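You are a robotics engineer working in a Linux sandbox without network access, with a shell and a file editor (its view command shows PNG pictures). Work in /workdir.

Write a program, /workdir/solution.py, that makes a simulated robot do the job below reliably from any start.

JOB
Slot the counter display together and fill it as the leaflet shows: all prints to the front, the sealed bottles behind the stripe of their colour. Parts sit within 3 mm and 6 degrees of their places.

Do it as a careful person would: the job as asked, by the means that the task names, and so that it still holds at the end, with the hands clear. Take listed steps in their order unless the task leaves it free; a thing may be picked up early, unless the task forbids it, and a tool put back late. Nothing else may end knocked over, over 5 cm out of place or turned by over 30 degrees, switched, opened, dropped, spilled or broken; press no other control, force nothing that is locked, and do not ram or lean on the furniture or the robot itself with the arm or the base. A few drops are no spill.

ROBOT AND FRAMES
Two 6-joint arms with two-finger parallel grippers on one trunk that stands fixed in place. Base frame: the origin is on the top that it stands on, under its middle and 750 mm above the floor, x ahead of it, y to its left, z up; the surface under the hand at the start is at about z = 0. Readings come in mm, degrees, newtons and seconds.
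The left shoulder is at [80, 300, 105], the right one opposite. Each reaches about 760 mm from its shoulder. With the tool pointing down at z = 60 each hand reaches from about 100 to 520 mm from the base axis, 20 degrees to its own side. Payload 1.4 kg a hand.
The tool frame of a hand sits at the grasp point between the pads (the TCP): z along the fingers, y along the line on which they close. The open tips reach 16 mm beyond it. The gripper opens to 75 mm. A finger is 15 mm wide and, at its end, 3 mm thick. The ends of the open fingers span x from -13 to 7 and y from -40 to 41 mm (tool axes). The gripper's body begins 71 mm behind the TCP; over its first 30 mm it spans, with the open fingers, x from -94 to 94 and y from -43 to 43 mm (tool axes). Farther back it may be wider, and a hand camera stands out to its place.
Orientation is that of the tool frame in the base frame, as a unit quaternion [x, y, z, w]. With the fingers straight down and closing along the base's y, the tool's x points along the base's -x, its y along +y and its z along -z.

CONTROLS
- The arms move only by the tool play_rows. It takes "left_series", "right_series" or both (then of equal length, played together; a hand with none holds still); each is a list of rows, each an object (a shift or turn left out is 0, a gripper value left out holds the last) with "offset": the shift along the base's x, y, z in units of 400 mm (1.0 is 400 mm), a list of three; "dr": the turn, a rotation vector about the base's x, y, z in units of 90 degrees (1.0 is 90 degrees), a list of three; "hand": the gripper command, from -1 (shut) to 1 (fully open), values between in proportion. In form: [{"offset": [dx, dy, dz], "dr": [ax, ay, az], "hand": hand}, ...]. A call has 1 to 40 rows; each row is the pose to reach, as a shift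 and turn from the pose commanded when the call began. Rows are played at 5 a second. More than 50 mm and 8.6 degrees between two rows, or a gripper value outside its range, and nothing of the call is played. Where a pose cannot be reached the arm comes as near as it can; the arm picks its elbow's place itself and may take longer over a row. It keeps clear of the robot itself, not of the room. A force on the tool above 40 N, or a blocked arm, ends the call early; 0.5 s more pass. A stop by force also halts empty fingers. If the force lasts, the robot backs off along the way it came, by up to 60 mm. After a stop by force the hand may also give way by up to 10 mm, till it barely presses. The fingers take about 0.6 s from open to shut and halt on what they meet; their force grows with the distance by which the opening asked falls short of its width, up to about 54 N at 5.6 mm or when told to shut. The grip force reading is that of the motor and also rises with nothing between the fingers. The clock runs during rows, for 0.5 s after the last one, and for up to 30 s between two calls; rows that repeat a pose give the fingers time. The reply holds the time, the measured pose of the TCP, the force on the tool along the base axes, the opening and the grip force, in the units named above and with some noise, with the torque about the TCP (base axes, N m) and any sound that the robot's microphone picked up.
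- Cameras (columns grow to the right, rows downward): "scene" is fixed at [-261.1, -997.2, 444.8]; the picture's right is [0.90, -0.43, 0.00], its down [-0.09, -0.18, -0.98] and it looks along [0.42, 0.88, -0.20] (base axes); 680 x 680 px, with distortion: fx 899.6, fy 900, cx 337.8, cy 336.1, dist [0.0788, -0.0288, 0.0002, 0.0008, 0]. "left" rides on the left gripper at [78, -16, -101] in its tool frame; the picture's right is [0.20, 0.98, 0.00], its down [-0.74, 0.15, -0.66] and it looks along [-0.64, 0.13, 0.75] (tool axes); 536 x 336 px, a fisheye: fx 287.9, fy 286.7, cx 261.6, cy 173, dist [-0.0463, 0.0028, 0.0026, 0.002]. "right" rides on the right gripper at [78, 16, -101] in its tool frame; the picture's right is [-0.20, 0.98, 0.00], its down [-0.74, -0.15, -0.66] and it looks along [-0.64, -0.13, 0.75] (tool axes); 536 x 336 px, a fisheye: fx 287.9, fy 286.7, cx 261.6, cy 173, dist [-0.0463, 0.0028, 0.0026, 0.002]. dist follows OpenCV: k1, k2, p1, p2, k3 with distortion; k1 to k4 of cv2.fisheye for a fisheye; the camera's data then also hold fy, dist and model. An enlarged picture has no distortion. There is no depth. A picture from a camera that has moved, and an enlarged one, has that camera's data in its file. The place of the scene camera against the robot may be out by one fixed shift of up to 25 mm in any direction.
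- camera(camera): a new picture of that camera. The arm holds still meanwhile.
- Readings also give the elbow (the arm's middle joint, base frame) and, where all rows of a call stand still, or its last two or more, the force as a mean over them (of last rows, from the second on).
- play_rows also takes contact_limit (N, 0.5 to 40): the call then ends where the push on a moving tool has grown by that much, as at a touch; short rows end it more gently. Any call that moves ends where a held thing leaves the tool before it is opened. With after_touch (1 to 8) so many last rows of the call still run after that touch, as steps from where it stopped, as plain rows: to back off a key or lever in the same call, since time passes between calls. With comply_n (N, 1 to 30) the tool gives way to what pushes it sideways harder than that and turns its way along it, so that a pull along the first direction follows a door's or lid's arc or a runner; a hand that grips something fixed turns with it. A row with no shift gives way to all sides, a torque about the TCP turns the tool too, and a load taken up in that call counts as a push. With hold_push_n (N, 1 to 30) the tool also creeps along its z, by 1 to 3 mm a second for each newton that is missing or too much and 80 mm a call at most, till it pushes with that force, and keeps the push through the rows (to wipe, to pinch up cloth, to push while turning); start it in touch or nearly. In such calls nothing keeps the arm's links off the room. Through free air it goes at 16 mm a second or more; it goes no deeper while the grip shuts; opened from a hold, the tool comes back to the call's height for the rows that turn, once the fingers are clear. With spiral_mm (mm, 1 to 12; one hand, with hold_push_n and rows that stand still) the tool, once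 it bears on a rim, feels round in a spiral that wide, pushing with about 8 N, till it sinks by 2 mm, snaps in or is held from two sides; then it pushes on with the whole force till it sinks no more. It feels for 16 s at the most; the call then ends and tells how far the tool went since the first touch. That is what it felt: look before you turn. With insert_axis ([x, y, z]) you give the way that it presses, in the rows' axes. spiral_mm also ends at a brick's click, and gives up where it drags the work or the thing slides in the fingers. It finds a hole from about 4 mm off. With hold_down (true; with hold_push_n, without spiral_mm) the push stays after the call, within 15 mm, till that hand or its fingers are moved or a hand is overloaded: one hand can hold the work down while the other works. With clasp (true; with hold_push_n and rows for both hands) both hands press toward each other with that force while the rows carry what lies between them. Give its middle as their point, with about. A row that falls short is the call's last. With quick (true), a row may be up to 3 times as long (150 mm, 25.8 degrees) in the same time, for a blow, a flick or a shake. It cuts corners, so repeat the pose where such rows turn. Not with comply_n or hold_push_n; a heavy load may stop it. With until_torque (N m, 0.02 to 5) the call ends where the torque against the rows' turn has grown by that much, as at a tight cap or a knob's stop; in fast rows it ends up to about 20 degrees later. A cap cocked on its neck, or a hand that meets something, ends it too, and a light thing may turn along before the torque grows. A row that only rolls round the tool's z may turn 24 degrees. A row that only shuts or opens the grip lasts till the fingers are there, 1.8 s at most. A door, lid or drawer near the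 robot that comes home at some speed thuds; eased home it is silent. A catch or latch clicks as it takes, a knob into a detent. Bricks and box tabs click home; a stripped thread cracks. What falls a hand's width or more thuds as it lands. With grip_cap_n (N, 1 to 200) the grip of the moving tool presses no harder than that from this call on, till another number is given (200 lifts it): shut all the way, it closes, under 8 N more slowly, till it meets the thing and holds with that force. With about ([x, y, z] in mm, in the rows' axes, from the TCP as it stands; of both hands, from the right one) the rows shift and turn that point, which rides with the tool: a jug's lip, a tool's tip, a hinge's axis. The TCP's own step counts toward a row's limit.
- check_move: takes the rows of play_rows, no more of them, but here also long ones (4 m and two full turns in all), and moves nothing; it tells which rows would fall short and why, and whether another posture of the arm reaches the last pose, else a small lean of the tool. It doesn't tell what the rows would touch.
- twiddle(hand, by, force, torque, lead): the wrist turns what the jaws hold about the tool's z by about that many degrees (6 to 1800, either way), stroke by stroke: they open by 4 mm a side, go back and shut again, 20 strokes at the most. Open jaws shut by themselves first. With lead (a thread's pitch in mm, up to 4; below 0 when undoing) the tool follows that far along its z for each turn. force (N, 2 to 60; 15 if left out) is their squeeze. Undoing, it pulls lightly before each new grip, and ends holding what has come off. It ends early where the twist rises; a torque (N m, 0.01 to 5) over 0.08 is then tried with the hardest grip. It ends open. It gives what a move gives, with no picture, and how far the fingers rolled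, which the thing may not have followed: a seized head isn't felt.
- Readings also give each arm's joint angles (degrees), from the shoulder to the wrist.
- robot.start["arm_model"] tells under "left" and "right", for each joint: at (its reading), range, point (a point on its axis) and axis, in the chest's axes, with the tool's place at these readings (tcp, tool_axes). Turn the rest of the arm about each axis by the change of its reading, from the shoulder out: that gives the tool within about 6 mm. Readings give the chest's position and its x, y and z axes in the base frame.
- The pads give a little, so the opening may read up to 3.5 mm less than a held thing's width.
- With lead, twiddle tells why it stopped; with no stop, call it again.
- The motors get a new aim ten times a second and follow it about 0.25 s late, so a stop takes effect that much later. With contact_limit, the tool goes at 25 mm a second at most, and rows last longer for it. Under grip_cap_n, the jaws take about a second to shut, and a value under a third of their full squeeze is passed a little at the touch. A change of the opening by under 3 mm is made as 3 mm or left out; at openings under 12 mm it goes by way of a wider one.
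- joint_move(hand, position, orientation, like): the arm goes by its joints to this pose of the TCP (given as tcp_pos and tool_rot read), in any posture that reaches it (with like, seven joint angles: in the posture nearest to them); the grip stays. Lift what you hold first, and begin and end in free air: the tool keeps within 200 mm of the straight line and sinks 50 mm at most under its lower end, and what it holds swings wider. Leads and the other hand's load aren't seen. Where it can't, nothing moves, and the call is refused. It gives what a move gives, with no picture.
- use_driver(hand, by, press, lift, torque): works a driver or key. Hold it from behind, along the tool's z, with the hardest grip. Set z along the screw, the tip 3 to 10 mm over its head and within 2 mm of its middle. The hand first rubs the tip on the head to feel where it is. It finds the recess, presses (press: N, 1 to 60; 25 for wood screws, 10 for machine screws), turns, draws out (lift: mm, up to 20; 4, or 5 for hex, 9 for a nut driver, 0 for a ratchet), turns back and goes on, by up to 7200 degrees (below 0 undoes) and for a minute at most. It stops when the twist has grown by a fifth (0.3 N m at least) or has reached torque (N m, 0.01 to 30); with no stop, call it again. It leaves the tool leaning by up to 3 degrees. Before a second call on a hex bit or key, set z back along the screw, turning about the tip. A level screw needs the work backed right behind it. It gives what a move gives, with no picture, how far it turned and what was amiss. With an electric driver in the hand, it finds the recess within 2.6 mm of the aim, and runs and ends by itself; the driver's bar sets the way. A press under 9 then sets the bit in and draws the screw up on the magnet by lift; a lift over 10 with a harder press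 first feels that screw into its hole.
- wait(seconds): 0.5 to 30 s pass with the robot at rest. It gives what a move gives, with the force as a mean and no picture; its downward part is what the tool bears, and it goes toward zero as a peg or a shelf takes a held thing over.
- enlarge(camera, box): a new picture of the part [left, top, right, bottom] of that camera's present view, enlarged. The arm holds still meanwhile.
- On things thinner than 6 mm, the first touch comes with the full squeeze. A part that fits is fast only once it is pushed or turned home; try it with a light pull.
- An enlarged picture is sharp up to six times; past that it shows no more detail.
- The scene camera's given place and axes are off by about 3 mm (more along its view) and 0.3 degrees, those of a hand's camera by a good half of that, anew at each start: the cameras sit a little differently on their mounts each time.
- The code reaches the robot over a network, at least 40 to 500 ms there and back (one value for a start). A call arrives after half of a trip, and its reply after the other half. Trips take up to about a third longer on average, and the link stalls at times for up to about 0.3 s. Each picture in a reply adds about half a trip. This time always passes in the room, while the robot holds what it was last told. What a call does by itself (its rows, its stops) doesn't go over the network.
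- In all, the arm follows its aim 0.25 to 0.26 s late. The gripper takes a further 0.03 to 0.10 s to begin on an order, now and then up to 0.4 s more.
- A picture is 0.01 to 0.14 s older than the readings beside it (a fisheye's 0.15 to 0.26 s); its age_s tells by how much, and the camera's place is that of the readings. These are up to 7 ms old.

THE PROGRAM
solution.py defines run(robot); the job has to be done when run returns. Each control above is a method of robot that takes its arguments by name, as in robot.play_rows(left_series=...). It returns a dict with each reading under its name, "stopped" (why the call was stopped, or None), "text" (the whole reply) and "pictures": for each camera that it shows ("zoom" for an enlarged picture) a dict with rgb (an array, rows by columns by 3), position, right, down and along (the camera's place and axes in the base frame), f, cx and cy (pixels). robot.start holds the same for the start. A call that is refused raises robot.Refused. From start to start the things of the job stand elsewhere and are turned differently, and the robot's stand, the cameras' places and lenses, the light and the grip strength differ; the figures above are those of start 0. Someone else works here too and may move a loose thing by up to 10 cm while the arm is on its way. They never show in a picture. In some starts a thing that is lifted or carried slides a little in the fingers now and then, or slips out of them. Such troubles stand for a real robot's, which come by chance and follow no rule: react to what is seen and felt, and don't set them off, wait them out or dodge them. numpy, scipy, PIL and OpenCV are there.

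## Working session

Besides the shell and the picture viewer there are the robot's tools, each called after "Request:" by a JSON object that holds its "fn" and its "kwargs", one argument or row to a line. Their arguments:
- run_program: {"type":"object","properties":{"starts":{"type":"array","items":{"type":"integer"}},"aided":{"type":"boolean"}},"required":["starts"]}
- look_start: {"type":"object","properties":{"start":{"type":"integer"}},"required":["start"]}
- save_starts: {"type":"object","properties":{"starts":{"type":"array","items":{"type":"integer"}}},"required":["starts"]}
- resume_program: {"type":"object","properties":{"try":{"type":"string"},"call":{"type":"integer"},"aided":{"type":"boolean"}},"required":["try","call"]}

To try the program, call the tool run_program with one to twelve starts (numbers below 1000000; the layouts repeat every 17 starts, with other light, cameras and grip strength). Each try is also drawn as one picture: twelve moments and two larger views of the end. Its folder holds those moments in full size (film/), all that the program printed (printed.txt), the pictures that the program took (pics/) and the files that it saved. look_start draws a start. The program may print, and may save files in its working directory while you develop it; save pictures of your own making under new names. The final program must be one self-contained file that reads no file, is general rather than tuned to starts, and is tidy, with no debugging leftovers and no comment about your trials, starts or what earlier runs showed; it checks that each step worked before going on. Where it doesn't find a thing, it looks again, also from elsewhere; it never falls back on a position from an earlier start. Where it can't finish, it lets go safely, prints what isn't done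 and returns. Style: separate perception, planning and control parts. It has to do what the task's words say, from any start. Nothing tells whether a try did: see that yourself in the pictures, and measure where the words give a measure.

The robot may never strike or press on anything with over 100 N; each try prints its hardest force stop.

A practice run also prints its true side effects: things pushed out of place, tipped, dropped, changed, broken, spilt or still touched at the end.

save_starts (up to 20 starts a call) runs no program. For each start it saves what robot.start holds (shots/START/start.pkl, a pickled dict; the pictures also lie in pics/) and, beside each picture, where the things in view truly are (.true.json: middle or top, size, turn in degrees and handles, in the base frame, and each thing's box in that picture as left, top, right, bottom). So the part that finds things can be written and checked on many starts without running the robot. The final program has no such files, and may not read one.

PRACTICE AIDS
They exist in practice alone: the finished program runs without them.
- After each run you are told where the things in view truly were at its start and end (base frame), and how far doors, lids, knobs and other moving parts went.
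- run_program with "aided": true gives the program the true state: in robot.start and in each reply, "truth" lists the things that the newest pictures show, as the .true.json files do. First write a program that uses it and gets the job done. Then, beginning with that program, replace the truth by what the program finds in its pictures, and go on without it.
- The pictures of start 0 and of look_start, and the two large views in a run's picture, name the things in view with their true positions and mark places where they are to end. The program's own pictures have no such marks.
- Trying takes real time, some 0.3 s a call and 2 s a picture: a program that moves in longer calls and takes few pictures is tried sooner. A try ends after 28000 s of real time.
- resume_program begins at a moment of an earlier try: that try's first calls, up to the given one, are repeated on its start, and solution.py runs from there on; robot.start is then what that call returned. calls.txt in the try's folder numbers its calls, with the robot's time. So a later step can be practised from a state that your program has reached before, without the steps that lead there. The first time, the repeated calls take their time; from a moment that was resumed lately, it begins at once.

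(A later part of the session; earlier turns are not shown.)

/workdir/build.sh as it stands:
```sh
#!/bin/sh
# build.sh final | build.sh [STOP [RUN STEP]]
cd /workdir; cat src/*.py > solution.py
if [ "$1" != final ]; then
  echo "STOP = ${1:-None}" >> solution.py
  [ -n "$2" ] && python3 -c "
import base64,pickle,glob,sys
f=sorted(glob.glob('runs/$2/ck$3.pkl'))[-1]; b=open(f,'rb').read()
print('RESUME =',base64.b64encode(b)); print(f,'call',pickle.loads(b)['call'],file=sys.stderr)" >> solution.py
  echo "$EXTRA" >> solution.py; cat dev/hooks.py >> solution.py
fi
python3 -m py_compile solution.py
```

```bash
cd /workdir; ls runs/035_start115/pics/*.png | sed -n 15,60p | xargs -n1 basename | tr '\n' ' '; cat dev/t86.py; cat dev/t83.py; cat dev/hooks.py | head -150
```

```text
036_right.png 045_left.png 048_left.png 056_left.png 058_zoom.png 061_zoom.png 065_zoom.png 068_zoom.png 072_zoom.png 076_zoom.png 079_zoom.png 082_zoom.png 085_zoom.png 089_zoom.png 093_zoom.png 097_zoom.png 101_zoom.png 103_zoom.png 106_zoom.png 110_zoom.png 113_zoom.png 116_zoom.png 121_zoom.png 123_zoom.png 126_zoom.png 129_zoom.png 133_zoom.png 136_zoom.png 139_zoom.png 142_zoom.png 146_zoom.png 149_zoom.png 154_zoom.png 157_zoom.png 160_zoom.png 162_zoom.png 166_zoom.png 169_zoom.png 172_zoom.png 175_zoom.png 179_zoom.png 181_zoom.png 184_left.png 187_zoom.png 191_zoom.png 194_zoom.png from lib import *
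r=sys.argv[1]; ims=[]
for n in map(int,sys.argv[2:]):
    v=View(pic_of(r,n)); im=bright(v,1.5); cv2.putText(im,str(n),(5,18),0,.6,(0,255,255),2); ims.append(im)
mont('/workdir/v/a.png',ims,2,804)
from lib import *
# overlay of the frame and a held part, as best fitted
r=sys.argv[1]; L=log_of(r); ims=[]
for n in map(int,sys.argv[2:]):
    es=[e for e in L if e[0]=='fit' and e[1]==n]
    v=View(pic_of(r,n)); v.pose=es[0][2]['camera']; im=None
    eb=[e for e in es if e[2]['after'][0]['name']=='base']; esg=[e for e in es if e[2]['after'][0]['name']!='base']
    T=[];O=None
    if eb: e=max(eb,key=lambda e:e[3]); T,O=rebuild(e[2]['after'],e[2]['others'])
    if esg:
        e=max(esg,key=lambda e:e[3]); S,O2=rebuild(e[2]['after'],e[2]['others']); T=T+S; O=[o for o in (O or O2) if o.name!=S[0].name]
    im=overlay(v,T,O,800/v.width); cv2.putText(im,str(n),(5,18),0,.6,(0,255,255),2); ims.append(im)
mont('/workdir/v/a.png',ims,2,800)


# ---------------- development hooks (not part of the final program) ----------------
import pickle, traceback, time as _time, base64, os
np.set_printoptions(precision=1, suppress=True, linewidth=200)
LOG = []
RESUME = globals().get('RESUME'); STOP = globals().get('STOP')
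class Recorder:
    def __init__(s, robot, first=0):
        s._r = robot; s.start = robot.start; s.Refused = robot.Refused; s.n = first; s.last = robot.start
        LOG.append(('start', s.n, {}, s._strip(robot.start)))
    def _strip(s, r):
        r = dict(r); r['pictures'] = {k: {a: b for a, b in v.items() if a != 'rgb'} for k, v in r.get('pictures', {}).items()}; return r
    def truth(s, things):
        things = things.get('things', things) if isinstance(things, dict) else things
        try:
            line = '; '.join('%s %s y%s t%s' % (_ab(t['name']), ','.join('%g' % v for v in t.get('centre', ())), t.get('yaw'), t.get('tilt')) for t in things)
        except Exception: line = str(things)[:300]
        _tr.write('%d %s\n' % (s.n, line)); _tr.flush()
    def __getattr__(s, name):
        def call(**kw):
            s.n += 1
            r = getattr(s._r, name)(**kw)
            for p in r.get('pictures', {}).values(): p['call'] = s.n
            LOG.append((name, s.n, kw, s._strip(r)))
            if 'time_s' in r: s.last = r
            if r.get('stopped'): say('  STOPPED', s.n, r['stopped'], r['text'][:200])
            if 'truth' in r: s.truth(r['truth'])
            for k in r:
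                if 'reach' in k or 'sound' in k or 'slip' in k: say('  NOTE', s.n, k, r[k])
            return r
        return call
_out = open('trace.txt', 'w'); _tr = open('truth.txt', 'w')
def say(*a):
    print(*a, file=_out); _out.flush()
_view_init = View.__init__
def _vi(s, picture):
    _view_init(s, picture); s.call = picture.get('call', 0)
View.__init__ = _vi
def _state(t):
    return dict(name=t.name, pose=t.pose, home=t.home, offset=t.offset, play=t.play, carrier=None if t.carrier is None else t.carrier.name,
                opening=2 * (np.abs(t.shape.solids[1].corners[:, 1]).max() - 27.5) if t.name == 'gripper' else None)
_fit = fit
def _ab(n): return ''.join(w[0] for w in n.split()) if ' ' in n else n
def fit(view, things, others, reaches):
    before = [_state(t) for t in things]
    q = _fit(view, things, others, reaches)
    LOG.append(('fit', view.call, dict(camera=view.pose, before=before, after=[_state(t) for t in things], others=[_state(t) for t in others], reaches=reaches), q))
    if not _quiet: say('  fit', view.call, things[0].name, six_of(things[0].pose), len(things), '%.2f' % q)
    return q
def _wrap(cls, name, after):
    f = getattr(cls, name, None)
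    if f is None: return
    def g(self, *a, **k):
        r = f(self, *a, **k); after(self, r, *a, **k); return r
    setattr(cls, name, g)
def _watched(job, r, arm, part, *a, **k):
    P = job.place_of(part); holder = job.right if part.carrier is job.right.hand else job.left
    say('    at', (apply(P, part.foot) - part.foot).ravel(), 'rot', six_of(P)[3:], 'hand', six_of(inverse(part.pose) @ holder.tool @ pose(np.diag([-1., 1, -1]))), 'F', np.array(ROBOT.last[holder.side + '_contact_force']))
_wrap(Job, 'watch', _watched)
_best_of = Scene.best_of
def best_of(sc, view, things, guesses, play, *a):
    global _quiet; _quiet = True; part = things[0]
    r = _best_of(sc, view, things, guesses, play, *a); _quiet = False
    say('  best_of', view.call, _ab(part.name), len(guesses), '%.2f' % r, 'play %g' % play[0], six_of(inverse(part.seat) @ part.offset) if part.carrier is sc.base else six_of(inverse(guesses[0]) @ part.offset)); return r
Scene.best_of = best_of; _quiet = False
_wrap(Gripper, 'note_plane', lambda h, r, *a: say('    plane', np.array(h.planes[-1])[[1, 3, 5]].round(2).tolist(), np.median(h.planes, 0)[[1, 3, 5]].round(2).tolist()))
_wrap(Job, 'sits', lambda job, r, part, *a: say('  SITS', _ab(part.name), r))
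_wrap(Job, 'feel_post', lambda job, r, arm, sign: say('  FELT', sign.seat[:3, 3]))
_wrap(Scene, 'note_lean', lambda sc, r, *a: say('  LEAN', r))
_wrap(Scene, 'note_stripes', lambda sc, r, *a: say('  stripes', r, sc.stripes))
_wrap(Scene, 'find', lambda sc, r, view, root, near=False: say('  FIND', 'near' * near, root.name, r, six_of(root.pose)))
_search = search
def search(*a):
    r = _search(*a); say('    search', six_of(r[0]), '%.2f' % r[1]); return r
_pass_gate = Job.pass_gate
def pass_gate(job, arm, part, slot, within):
    n = ROBOT.n; _pass_gate(job, arm, part, slot, within); say('  GATE', _ab(part.name), '%.0f' % (slot.inside[2, 3] + 10), 'calls', ROBOT.n - n)
Job.pass_gate = pass_gate
_wrap(Arm, 'move', lambda arm, r, *g, **k: say('  move', ROBOT.n, arm.side[0], arm.tool[:3, 3].round(), 'miss', difference(arm.tool, g[-1]), 'dq', (arm.angles - arm.wanted).round(1), 'sag', arm.sag))
_wrap(Arm, 'grip', lambda arm, r, *g, **k: say('  grip', ROBOT.n, arm.side[0], arm.opening, np.array(ROBOT.last[arm.side + '_contact_force'])))
_wrap(Job, 'calibrate', lambda job, r, arm, *g, **k: say('  calibrated', arm.kinematics.errors, six_of(job.base.pose), six_of(job.rack.pose)))
_wrap(Scene, 'note_bottles', lambda sc, r, *a: say('  bottles', [(b.kind, b.waist.round().tolist()) for b in sc.bottles if b.carrier is None]))
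_wrap(Scene, 'follow_bottle', lambda sc, r, *a: say('    slide %.1f' % r))
_righting = righting
def righting(*a):
    r = _righting(*a); say('  RIGHTING', [(six_of(g), w, six_of(p)) for g, w, p in r]); return r
_read_print = read_print
def read_print(view, bottle, others):
    r = _read_print(view, bottle, others); say('    print %.1f doubt %.2f yaw %.1f' % (*r, yaw_of(bottle.pose) + r[0])); return r
_spot = spot_bottles
def spot_bottles(*a):
    r = _spot(*a); say('    spots', len(a[2]), ' '.join('%s%.2f(%d,%d%s)' % (k[0], s, p[0], p[1], '' if t[2, 2] > .5 else ' h%d' % np.degrees(np.arctan2(t[1, 2], t[0, 2]))) for s, k, p, t in r[:9])); return r
def _seats(job):
    pass
def _things(job):
    return [job.base, job.rack, job.left.hand, job.right.hand] + job.scene.parts()
def _save(job, k):
    T = _things(job)
    d = dict(new=1, free=job.free_places, white=job.scene.white, stripes=job.scene.stripes, loads=[a.load and T.index(a.load) for a in (job.left, job.right)], step=k, call=ROBOT.n, start=START, bottles=[b.kind for b in job.scene.bottles],
             things=[(None if t.carrier is None else T.index(t.carrier), {a: b for a, b in vars(t).items() if a not in ('shape', 'carrier')}) for t in T],
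             arms=[dict({a: b for a, b in vars(arm).items() if isinstance(b, (np.ndarray, float, list))}, errors=arm.kinematics.errors) for arm in (job.left, job.right)],
             job={a: b for a, b in vars(job).items() if isinstance(b, (np.ndarray, float, int))})
    pickle.dump(d, open('ck%d.pkl' % k, 'wb'))
def _load(job, d, reply):
    job.scene.bottles[:] = [Bottle(c) for c in d['bottles']]
    T = _things(job)
    for t, (c, v) in zip(T, d['things']):
        vars(t).update({a: b for a, b in v.items() if a in ('home', 'offset', 'play', 'planes', 'taken') or t in job.scene.bottles}); t.carrier = None if c is None else T[c]
    for arm, v in zip((job.left, job.right), d['arms']):
        v = dict(v); v.setdefault('tip', np.eye(4)); arm.kinematics.set_errors(v.pop('errors')); vars(arm).update(v)
        if np.linalg.norm((arm.aim - arm.read_pose(reply))[:3, 3]) > 15: arm.aim = arm.read_pose(reply); arm.angles = np.array(reply[arm.side + '_joint angles'])[JOINTS]
        arm.take(reply)
    for arm in (job.left, job.right):
        if 'new' not in d:
            for t in T:
                if t.carrier is arm.hand: t.home = t.offset = inverse(arm.tool) @ arm.camera @ t.offset
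        arm.taken_from = (job.rack, job.boards['sign'].in_rack, IN_RACK)
        arm.load = ([t for t in T if t.carrier is arm.hand] + [None])[0]
        if arm.load is not None and arm.taken_at is None: arm.load_opening = arm.opening; arm.taken_at = arm.tool
    job.scene.stripes = dict((k, v) if isinstance(k, str) else (v, k) for k, v in d.get('stripes', {}).items()); job.free_places = d.get('free', [np.r_[p, 3.] for p in globals().get('FREE', [])])
    vars(job).update(d['job']); job.scene.white = d.get('white', np.array([160., 165, 160]))
DROP = globals().get('DROP', {}); DROP_TOL = globals().get('DROP_TOL', .55)
_take = Job.take_bottle
def take_bottle(job, bottle):
    r = _take(job, bottle); k = sum(b.carrier is job.base for b in job.scene.bottles)
    if DROP.pop('random', None):
        g = np.random.default_rng(int(abs(sum(START['left_tcp_pos']) + sum(START['right_tcp_pos'])) * 10)); DROP[int(g.integers(6))] = (50, float(g.integers(-9, 9) * 20), 30)
    drops = next((v for p, v in DROP.items() if isinstance(p, tuple) and np.abs(np.subtract(p, START['left_tcp_pos'][:3] + START['right_tcp_pos'][:3])).max() < DROP_TOL), DROP)
    if r and k in drops:
        h, heading, tip = drops.pop(k); arm = job.left; c = arm.tool[:3, 3]; arm.tip = np.eye(4)
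        R = shift(*c) @ pose(turn(turn(Z * heading) @ Y * tip)) @ shift(*-c)
        arm.move(shift(z=h) @ R @ arm.tool, step=15); say('  DROPPING', ROBOT.n, k, h, heading, tip)
        arm.load = None; arm.set_fingers(45); bottle.put(*arm.taken_from); arm.move(shift(z=30) @ arm.tool); raise Slipped('dropped for practice')
    return r
Job.take_bottle = take_bottle
if globals().get('FAIL'):
    _lower = Job.lower
    def lower(job, arm, part, plan):
        if FAIL in part.name: raise Stuck('given up for practice')
        return _lower(job, arm, part, plan)
    Job.lower = lower
_steps = Job.steps
def _dev_steps(job):
    steps = _steps(job); first = 0
    if RESUME:
        _load(job, CK, NOW); first = CK['step'] + 1
    def wrapped(k, name, step):
        def f():
            say('STEP', k, name, 'call', ROBOT.n, 't', ROBOT.last['time_s'])
```

```bash
cd /workdir; python3 - <<'E'
import cv2,numpy as np,glob
fs=sorted(glob.glob('runs/035_start115/pics/*_zoom.png')+glob.glob('runs/035_start115/pics/*_left.png'))
names=[f.split('/')[-1] for f in fs]
print(' '.join(n[:3]+n[4] for n in names))
sel=[f for f in fs if int(f.split('/')[-1][:3]) in (56,58,61,65,68,72,76,79,82,85,101,103)]
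ims=[]
for f in sel:
    im=cv2.imread(f); im=cv2.resize(im,(400,int(400*im.shape[0]/im.shape[1])))
    im=np.clip(im*1.4,0,255).astype(np.uint8)
    c=np.zeros((400,400,3),np.uint8); c[:im.shape[0]]=im[:400]
    cv2.putText(c,f.split('/')[-1][:3],(5,18),0,.6,(0,255,255),2); ims.append(c)
while len(ims)%4: ims.append(0*ims[0])
cv2.imwrite('v/a.png',np.vstack([np.hstack(ims[i:i+4]) for i in range(0,len(ims),4)]))
E
```

```text
000l 004l 008l 011l 014l 017l 018l 045l 048l 056l 058z 061z 065z 068z 072z 076z 079z 082z 085z 089z 093z 097z 101z 103z 106z 110z 113z 116z 121z 123z 126z 129z 133z 136z 139z 142z 146z 149z 154z 157z 160z 162z 166z 169z 172z 175z 179z 181z 184l 187z 191z 194z 197z 200z 205z 208z 212z 215z 218z 221z 224z 228z 232z 237z 241z 243z 245z 247z 250z 254l 257l 261l 269l 272z 274z 278z 280z 283z 287z 292z 296z 299z 301z 305z 310z 313z 317z 321z 323z 326z 330z 334z 337z 340z 342z 346z 350z 353z 357z 361z 363z 367z 371z 374z 377z 380z 382z 385l 389z 394z 398z 400z 404z 408z 411z 414z 418z 420z 424z 428z 431z 435z 438z 440z 444z 447z 450z 453z 457z 459z 463z 467z 472z 475z 479z 481z 485z 488z 491z 494z 497z 500z 503l 507z 511z 515z 519z 523z 526z 531z 533z 537z 541z 545z 548z 551z 553z 557z 562z 565z 568z 571z 573z 576z 579z 582z 585z 588z 590z 595z 599z 603z 606z 609z 611z 615z 618z 621z 624z 627z 630z
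```

View /workdir/v/a.png

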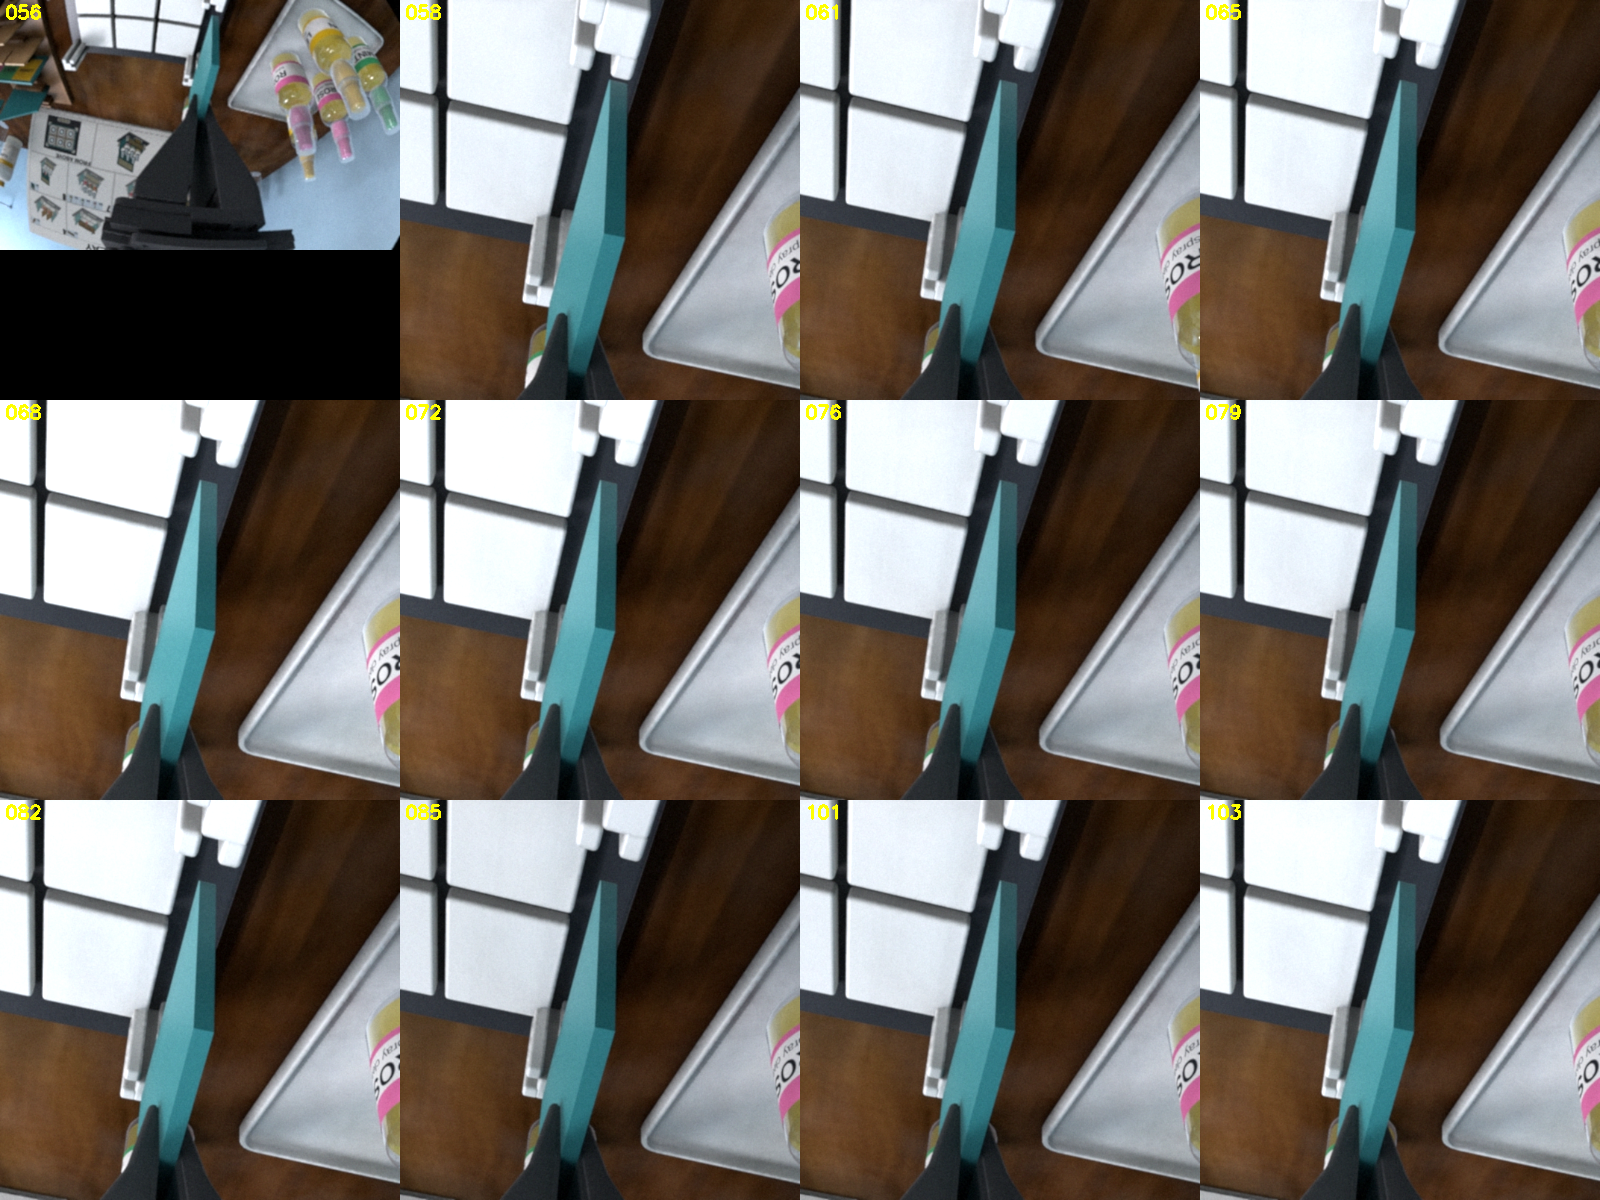

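```bash
cd /workdir; sed -n 150,200p dev/hooks.py; EXTRA="" ./build.sh 2; tail -5 solution.py
```

```text
            say('STEP', k, name, 'call', ROBOT.n, 't', ROBOT.last['time_s'])
            try: step()
            except Trouble as e: say('  TROUBLE', ROBOT.n, repr(e)); raise
            except Exception: say(traceback.format_exc()); raise
            _save(job, k); _seats(job)
        return f
    return [(name, wrapped(k, name, step)) for k, (name, step) in enumerate(steps)][first:STOP]
Job.steps = _dev_steps
_run = run
def run(robot):
    global ROBOT, START, CK, NOW
    ROBOT = Recorder(robot); NOW = START = robot.start
    if RESUME:
        CK = pickle.loads(base64.b64decode(RESUME)); START = CK['start']; ROBOT.start = dict(START, pictures={k: dict(v, rgb=v['rgb'] if v['rgb'] is not None else np.zeros(v['size'], np.uint8)) for k, v in START['pictures'].items()}); ROBOT.n = CK['call']
    START = dict(START, pictures={k: dict(v, rgb=None, size=v['rgb'].shape if v['rgb'] is not None else v['size']) for k, v in START['pictures'].items() if k != 'scene'})
    try: _run(ROBOT)
    except Exception: print(traceback.format_exc()[-600:])
    say('END call', ROBOT.n, 't', ROBOT.last['time_s'], 'cpu', _time.process_time())
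    pickle.dump(LOG, open('log.pkl', 'wb'))
    START = dict(START, pictures={k: dict(v, rgb=None, size=v['rgb'].shape if v['rgb'] is not None else v['size']) for k, v in START['pictures'].items() if k != 'scene'})
    try: _run(ROBOT)
    except Exception: print(traceback.format_exc()[-600:])
    say('END call', ROBOT.n, 't', ROBOT.last['time_s'], 'cpu', _time.process_time())
    pickle.dump(LOG, open('log.pkl', 'wb'))
```

```bash
cd /workdir; python3 - <<'E'
s=open('dev/hooks.py').read()
if 'LIMIT' not in s:
    s=s.replace("            s.n += 1\n","            if s.n >= globals().get('LIMIT', 1e9): raise RuntimeError('limit')\n            s.n += 1\n",1)
    open('dev/hooks.py','w').write(s)
E
EXTRA="LIMIT = 125" ./build.sh 3; grep -n "LIMIT" solution.py
```

```text
1886:LIMIT = 125
1908:            if s.n >= globals().get('LIMIT', 1e9): raise RuntimeError('limit')
```

Request:
{"fn": "run_program", "kwargs": {
  "starts": [115],
  "aided": true
}}

```text
start 115: the program ran to its end; ended at 132 s after 60 calls; force stops 0; side effects: display sign is still touched; picture: runs/036_start115/film.png
truly, at the start (base frame, mm): price ticket middle [234.0, 40.0, 24.0], turned -90.0 degrees; short divider middle [266.0, 40.0, 33.0], turned -90.0 degrees; short divider middle [300.0, 40.0, 33.0], turned -90.0 degrees; long divider middle [335.0, 40.0, 33.0], turned -90.0 degrees; striped front board middle [369.0, 40.0, 34.0], turned -90.0 degrees; sloped side board middle [403.0, 40.0, 51.0], turned -90.0 degrees; sloped side board middle [437.0, 40.0, 51.0], turned -90.0 degrees; tall sign board middle [474.0, 40.0, 101.0], turned -90.0 degrees; sealed lemon spray middle [388.0, 476.0, 64.0], turned -3.0 degrees; sealed mint spray middle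 [256.0, 483.0, 64.0], turned 47.0 degrees; sealed rose spray middle [318.0, 414.0, 64.0], turned 97.0 degrees; sealed lemon spray middle [252.0, 417.0, 64.0], turned 147.0 degrees; sealed mint spray middle [431.0, 331.0, 60.0], turned 128.0 degrees; sealed rose spray middle [322.0, 480.0, 64.0], turned -113.0 degrees; dust cap middle [395.0, -248.0, 112.0], turned 40.0 degrees; black spray button middle [395.0, -248.0, 113.0], slid to -0.0 (shut 0.0, open 6.0)
truly, at the end (base frame, mm): price ticket middle [233.0, 40.0, 24.0], turned -90.0 degrees; short divider middle [265.0, 40.0, 33.0], turned -90.0 degrees; short divider middle [299.0, 40.0, 33.0], turned -90.0 degrees; long divider middle [335.0, 40.0, 33.0], turned -90.0 degrees; striped front board middle [369.0, 40.0, 34.0], turned -90.0 degrees; sloped side board middle [293.0, 308.0, 55.0], turned 0.0 degrees; sloped side board middle [437.0, 40.0, 51.0], turned -90.0 degrees; tall sign board middle [480.0, -116.0, 125.0], turned -92.0 degrees; sealed lemon spray middle [388.0, 476.0, 64.0], turned -3.0 degrees; sealed mint spray middle [256.0, 483.0, 64.0], turned 47.0 degrees; sealed rose spray middle [318.0, 414.0, 64.0], turned 97.0 degrees; sealed lemon spray middle [252.0, 417.0, 64.0], turned 147.0 degrees; sealed mint spray middle [431.0, 331.0, 60.0], turned 128.0 degrees; sealed rose spray middle [322.0, 480.0, 64.0], turned -113.0 degrees; display base middle [283.0, 240.0, 26.0], turned -90.0 degrees; dust cap middle [472.0, -277.0, 112.0], turned -70.0 degrees
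truly, parts that move: black spray button slides from 0 (shut) to 6 (open) mm: -0 at the start, -0 to -0 on the way, -0 at the end; white spray button slides from 0 (shut) to 6 (open) mm: -0 at the start, -0 to -0 on the way, -0 at the end; pink spray button slides from 0 (shut) to 6 (open) mm: -0 at the start, -0 to -0 on the way, -0 at the end
The display is put together and filled.
```

```bash
cd /workdir; cut -c1-220 runs/036_start115/trace.txt | grep -v "^  move" | sed -n 1,200p; cat runs/035_start115/pics/065_zoom.json; cat dev/lib.py
```

```text
STEP 0 find the base and the rack call 0 t 0.0
    search [288. 246.   0.   0.   0.  -2.] 0.93
  best_of 4 base 1 0.82 play 20 [-0.   1.1 -0.9  0.8  1.8 -0.5]
  FIND  base True [288.  247.1  -0.9   0.8   1.8  -2.5]
    search [338.  46.   0.   0.   0.  -2.] 0.61
  best_of 4 rack 1 0.68 play 20 [ 1.3 -2.8 -6.8  0.9  1.7 -0.3]
  FIND  rack True [339.2  43.2  -6.8   1.    1.7  -2.3]
    search [288.  247.1   0.    0.    0.   -2.5] 0.94
  best_of 4 base 2 0.82 play 20 [-0.  -0.  -0.9  0.8  1.9 -0. ]
  FIND near base True [288.  247.1  -0.9   0.8   1.8  -2.5]
    search [337.2  43.2   0.    0.    0.   -2.3] 0.66
  best_of 4 rack 2 0.69 play 20 [ 1.8 -1.3 -1.3  0.1 -0.1 -0.4]
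  FIND near rack True [339.   41.8  -1.3   0.1  -0.1  -2.7]
    search [312.3 262.9   0.    0.    0.    9.5] -1.00
  best_of 6 base 1 0.57 play 20 [-0.6 -5.9 -4.5 -0.4  0.4 -0.3]
  FIND near base True [291.5 237.   -4.5  -0.4   0.4  -2.8]
    search [352.6  38.3   0.    0.    0.   -2.2] 0.61
  best_of 6 rack 2 0.62 play 20 [-0.4  2.4  3.5 -0.8 -0.9 -0. ]
  FIND near rack True [352.4  40.7   3.5  -0.9  -0.9  -2.2]
  best_of 8 base 1 0.36 play 4 [0.2 2.9 1.5 0.3 0.  0.2]
    search [297.  242.1   0.    0.    0.   -1.3] 0.88
  best_of 8 base 2 0.87 play 20 [-0.4  0.9  1.9  0.4 -0.1  0.2]
  FIND near base True [296.7 243.1   1.9   0.4  -0.1  -1.2]
  best_of 8 rack 1 0.47 play 4 [ 0.4  0.4  1.7 -0.3 -0.4 -0.2]
    search [347.   40.3   0.    0.    0.   -1.9] 0.52
  best_of 8 rack 2 0.49 play 20 [ 0.4 -3.2  2.5 -0.5 -1.3 -0.4]
  FIND near rack True [347.3  37.1   2.5  -0.6  -1.3  -2.4]
  best_of 10 base 1 0.45 play 4 [-0.8 -1.9 -2.  -0.1  0.2  0.1]
    search [294.8 287.1   0.    0.    0.    9.4] -1.00
  best_of 10 base 1 0.52 play 20 [  4.1   3.1 -10.2  -4.2  -0.1  -2.1]
  FIND near base True [299.  242.  -10.2  -4.2   0.   -4.6]
  best_of 10 rack 1 0.66 play 4 [-3.  11.2 -4.1  2.1  0.6  0.7]
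  best_of 12 base 1 0.73 play 4 [-6.5  1.7  0.8  0.6  0.4  0.3]
  best_of 12 rack 1 0.57 play 4 [-2.8  0.6 -1.1 -0.2  0.1 -0.2]
  calibrated [-1.3 -0.4 -1.3  1.5  0.1  0.3  0.1 -0.5  1.7 -0.1 -2.6  1.5 -0.2  0.1 -0.2 -0.1  0.   0.  -0.7] [294.1 236.3   0.    0.    0.   -1.3] [349.8  37.4   0.    0.    0.   -0.8]
  fit 13 base [292.2 238.5   0.7   0.5  -0.1  -0.9] 1 0.74
STEP 1 take up the sign call 13 t 52.2
    search [343.8  31.4   0.    0.    0.   -0.8] 0.51
  best_of 16 rack 2 0.61 play 20 [-1.3  0.9 -1.8 -0.1  3.2  0.7]
  FIND near rack True [342.5  32.3  -1.8  -0.    3.2  -0.1]
    search [294.2 238.5   0.    0.    0.   -0.9] 0.94
  best_of 16 base 2 0.79 play 20 [-1.  -1.1  0.7 -0.   0.1 -0. ]
  FIND near base True [293.2 237.5   0.7  -0.    0.1  -0.9]
    search [347.8  37.4   0.    0.    0.   -0.8] 0.70
  best_of 18 rack 2 0.67 play 20 [ 1.   0.7 -0.3  0.3 -0.1  0. ]
  FIND near rack True [348.7  38.1  -0.3   0.3  -0.1  -0.8]
    search [294.2 238.5   0.    0.    0.   -0.9] 0.95
  best_of 18 base 2 0.76 play 20 [-1.   0.4 -0.2  0.1  0.1  0.1]
  FIND near base True [293.2 239.   -0.2   0.1   0.1  -0.8]
  best_of 20 rack 1 0.66 play 4 [-1.1  0.3 -0.8  0.3  0.2  0. ]
  best_of 20 base 1 0.74 play 4 [ 0.9 -0.4 -0.4 -0.4  0.2 -0. ]
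  best_of 22 rack 1 0.66 play 4 [-1.5  2.3 -1.6  0.3  0.5  0.1]
  best_of 22 base 1 0.75 play 4 [ 1.3 -0.2 -2.4 -0.7  0.   0.1]
  calibrated [-0.4  0.1 -1.6 -0.4  2.1 -0.  -0.  -0.2  0.5  0.1  0.3  0.2  0.6  0.  -0.  -0.  -5.3 -2.8 -3.7] [292.2 238.5   0.7   0.5  -0.1  -0.9] [349.8  37.4   0.    0.    0.   -0.8]
  fit 24 rack [351.6  38.7  -0.7  -0.5   0.1  -0.8] 9 0.74
  fit 27 rack [352.   36.8  -1.6   0.   -0.   -1.1] 9 0.70
  grip 31 r 3.4 [-0.2  0.6 -0.1]
STEP 2 fit the left side board call 33 t 94.1
  fit 36 rack [355.5  39.8   0.9  -0.1  -0.2  -0.8] 8 0.66
  fit 39 rack [356.8  37.8   1.1  -0.3  -0.3  -0.9] 8 0.53
  best_of 39 rack 5 0.53 play 4 [ 0.  0. -0. -0.  0. -0.]
  grip 42 l 3.1 [ 2.2 -0.2 -0.4]
  fit 46 base [290.3 239.7   2.    1.1  -0.1  -0.9] 1 0.80
  best_of 46 lsb 1 0.63 play 0.7 [-0.  -1.6 -0.4 -0.6 -0.   0.2]
    at [ 0.5 -1.9 54.7  0.5 -1.2 54.3] rot [-1.1  0.3  0.5] hand [ -4.3   1.   58.3   0.6 -19.7  -0.3] F [ 3.3 -0.2  2.8]
  fit 48 base [290.6 240.6   2.6   1.4   0.   -0.6] 1 0.82
  best_of 48 lsb 1 0.51 play 0.7 [-0.1 -1.1 -0.3 -0.5  0.  -0. ]
  best_of 48 lsb 14 0.66 play 1 [-0.5 -0.8 -2.8 -0.3  0.8  0.1]
    plane [-0.56, 0.22, -0.2] [-0.56, 0.22, -0.2]
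    at [-1.7  1.  48.6 -1.8  0.1 47.1] rot [-0.1  1.1 -0.6] hand [ -4.7   0.6  60.6   0.2 -20.5  -0.2] F [2.7 0.1 2. ]
  fit 52 base [290.5 240.9   2.6   1.4   0.1  -0.6] 1 0.83
  best_of 52 lsb 1 0.64 play 0.7 [-0.  -0.   0.1  0.   0.  -0. ]
  best_of 52 lsb 14 0.64 play 1 [-0.7 -0.  -2.5  0.   0.8 -0. ]
    plane [-0.6, 0.21, -0.17] [-0.58, 0.21, -0.19]
    at [-0.5  0.1 43.1 -0.5  0.1 43.1] rot [-0.1  0.   0. ] hand [ -4.7   0.6  60.6   0.2 -20.5  -0.1] F [ 0.2  0.3 -1. ]
  fit 54 base [291.4 240.6   2.4   1.4   0.1  -0.6] 1 0.83
  best_of 54 lsb 1 0.70 play 0.7 [-0.  -0.   0.1 -0.   0.  -0. ]
  best_of 54 lsb 14 0.70 play 1 [-0.6 -0.1 -2.6  0.   0.8 -0. ]
    plane [-0.6, 0.24, -0.15] [-0.6, 0.22, -0.17]
    at [-1.3  0.3 31.2 -1.3  0.3 31.1] rot [0.1 0.  0. ] hand [ -4.7   0.6  60.5   0.3 -20.5  -0.1] F [1.7 1.5 1.6]
  GATE lsb 40 calls 6
  fit 56 base [293.4 239.2   2.1   0.9   0.1  -0.5] 1 0.79
  best_of 56 lsb 1 0.73 play 0.7 [-0.1  0.   0.1 -0.   0.  -0. ]
  best_of 56 lsb 14 0.74 play 1 [-0.2 -0.1 -2.   0.   0.2  0. ]
    plane [-0.59, 0.22, -0.17] [-0.59, 0.22, -0.17]
    at [-0.8  0.4  0.3 -0.8  0.2  1.2] rot [ 0.5 -0.6 -0.2] hand [ -4.7   0.6  60.5   0.2 -20.5  -0.1] F [ 1.4 -1.6  6.8]
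  fit 60 base [291.8 239.5   1.9   1.1  -0.1  -0.8] 1 0.73
  best_of 60 lsb 2 0.83 play 1.5 [-0.7  0.2  0.5 -0.5 -0.  -0.4]
  SITS lsb True
END call 60 t 131.9 cpu 64.467319961
{"position": [192.9, 298.5, 182.4], "right": [-0.1631, 0.9852, -0.0527], "down": [0.5251, 0.1319, 0.8407], "along": [0.8352, 0.1094, -0.5389], "f": 688.6, "cx": 206.9, "cy": 520.6, "age_s": 0.195}import glob,os,sys,json,pickle
def load_src(g, upto='9'):
    for f in sorted(glob.glob('/workdir/src/*.py')):
        if os.path.basename(f)[0]<=upto: exec(compile(open(f).read(),f,'exec'),g)
load_src(globals())
sys.path.append('/workdir'); from mont import mont
np.set_printoptions(precision=2,suppress=True,linewidth=200)
def rundir(r): return sorted(glob.glob(f'/workdir/runs/{r}'))[-1]
def log_of(r): return pickle.load(open(rundir(r)+'/log.pkl','rb'))
_PM={}
def pic_of(r,n,log=None):
    if r not in _PM:
        fs=[f for f in sorted(glob.glob(rundir(r)+'/pics/*.png'),key=lambda f:int(os.path.basename(f).split('_')[0])) if not os.path.basename(f).startswith('000')]
        ns=[e[1] for e in log_of(r) if e[0] in('camera','enlarge')]
        _PM[r]=dict(zip(ns,fs[-len(ns):]))
    f=_PM[r][n]; d=json.load(open(f[:-4]+'.json')); d['rgb']=cv2.imread(f)[...,::-1].copy(); return d
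def bright(v,sc=1):
    im=np.clip(255*(v.rgb[...,::-1]/255)**.7,0,255).astype(np.uint8)
    return cv2.resize(im,None,fx=sc,fy=sc,interpolation=cv2.INTER_CUBIC)
def dots(im,px,col,sc=1,r=4):
    for a,c in zip(px,col if isinstance(col,list) else [col]*len(px)):
        if np.all(np.abs(a)<5000): cv2.circle(im,tuple(((a+.5)*sc*4-2).astype(int)),r,c,-1,cv2.LINE_AA,2)
_S={}
def shape_of(s):
    if not _S:
        _S.update({k:b.shape for k,b in kit().items()}); _S['base']=base_shape(); _S['rack']=rack_shape()
    if s['name']=='gripper': return gripper_shape(s['opening'])
    if s['name'] not in _S: _S[s['name']]=Bottle(s['name'].split()[0]).shape
    return _S[s['name']]
def rebuild(states,others):
    T={}
    for s in states:
        t=Thing(s['name'],shape_of(s)); t.home,t.offset,t.play=s['home'],s['offset'],s['play']; T[s['name']+str(len(T))]=(t,s)
    for t,s in T.values():
        if s['carrier']:
            c=[u for u,q in T.values() if q['name']==s['carrier']]
            if c: t.carrier=c[0]
            else: t.carrier=Thing(s['carrier'],None); t.carrier.offset=s['pose']@inverse(s['offset'])
    O=[]
    for s in others:
        t=Thing(s['name'],shape_of(s)); t.offset=s['pose']; O.append(t)
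    return [t for t,s in T.values()],O
def overlay(v,things,others,sc=1):
    im=bright(v,sc); eye=inverse(v.pose); P={t:eye@t.pose for t in things+others}; scn=[(t.shape,P[t]) for t in things+others]
    for t in things:
        e=Edges(v,t.shape,P[t],scn,max(2,np.radians(.25)*v.focal[0])); er=e.errors(eye@t.pose); w=max(0.8,np.radians(.1)*v.focal[0])
        dots(im,v.project(apply(eye@t.pose,e.points)),[(0,255,0) if abs(a)<w and b>0 else (0,0,255) for a,b in zip(er,e.weights)],sc,int(3+sc))
    return im
def fit_at(r,n,which='after',log=None):
    e=[e for e in (log or log_of(r)) if e[0]=='fit' and e[1]==n]; e=e[-1] if which=='after' else e[0]
    v=View(pic_of(r,n)); v.pose=e[2]['camera']; return (v,*rebuild(e[2][which],e[2]['others']),e)
def plot(curves,xl,yl,title='',size=260,grid=.5):
    im=np.full((size,size,3),255,np.uint8); f=lambda x,y:np.c_[(np.array(x)-xl[0])/(xl[1]-xl[0])*size,(yl[1]-np.array(y))/(yl[1]-yl[0])*size].round().astype(np.int32)
    for g in np.arange(-100,100)*grid:
        for p in (f([g,g],yl),f(xl,[g,g])): cv2.polylines(im,[p],False,(150,)*3 if g==0 else (225,)*3)
    for (x,y),c in zip(curves,[(200,0,0),(0,0,200),(0,140,0),(0,140,200),(160,0,160),(0,0,0)]*9):
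        p=f(x,y); cv2.polylines(im,[p],False,c,1,cv2.LINE_AA)
        for a in p: cv2.circle(im,tuple(a),2,c,-1)
    cv2.putText(im,title,(5,15),0,.5,(0,0,0)); cv2.rectangle(im,(0,0),(size-1,size-1),(0,0,0)); return im
if __name__=='__main__':
    r=sys.argv[1]; sc=float(sys.argv[2]); L=log_of(r); ims=[]
    for n in sys.argv[3:]:
        v,T,O,e=fit_at(r,int(n),log=L); im=overlay(v,T,O,sc); cv2.putText(im,n,(5,18),0,.6,(0,255,255),2); ims.append(im)
    mont('/workdir/v/a.png',ims,min(len(ims),max(1,int(1700//ims[0].shape[1]))),ims[0].shape[1])
```

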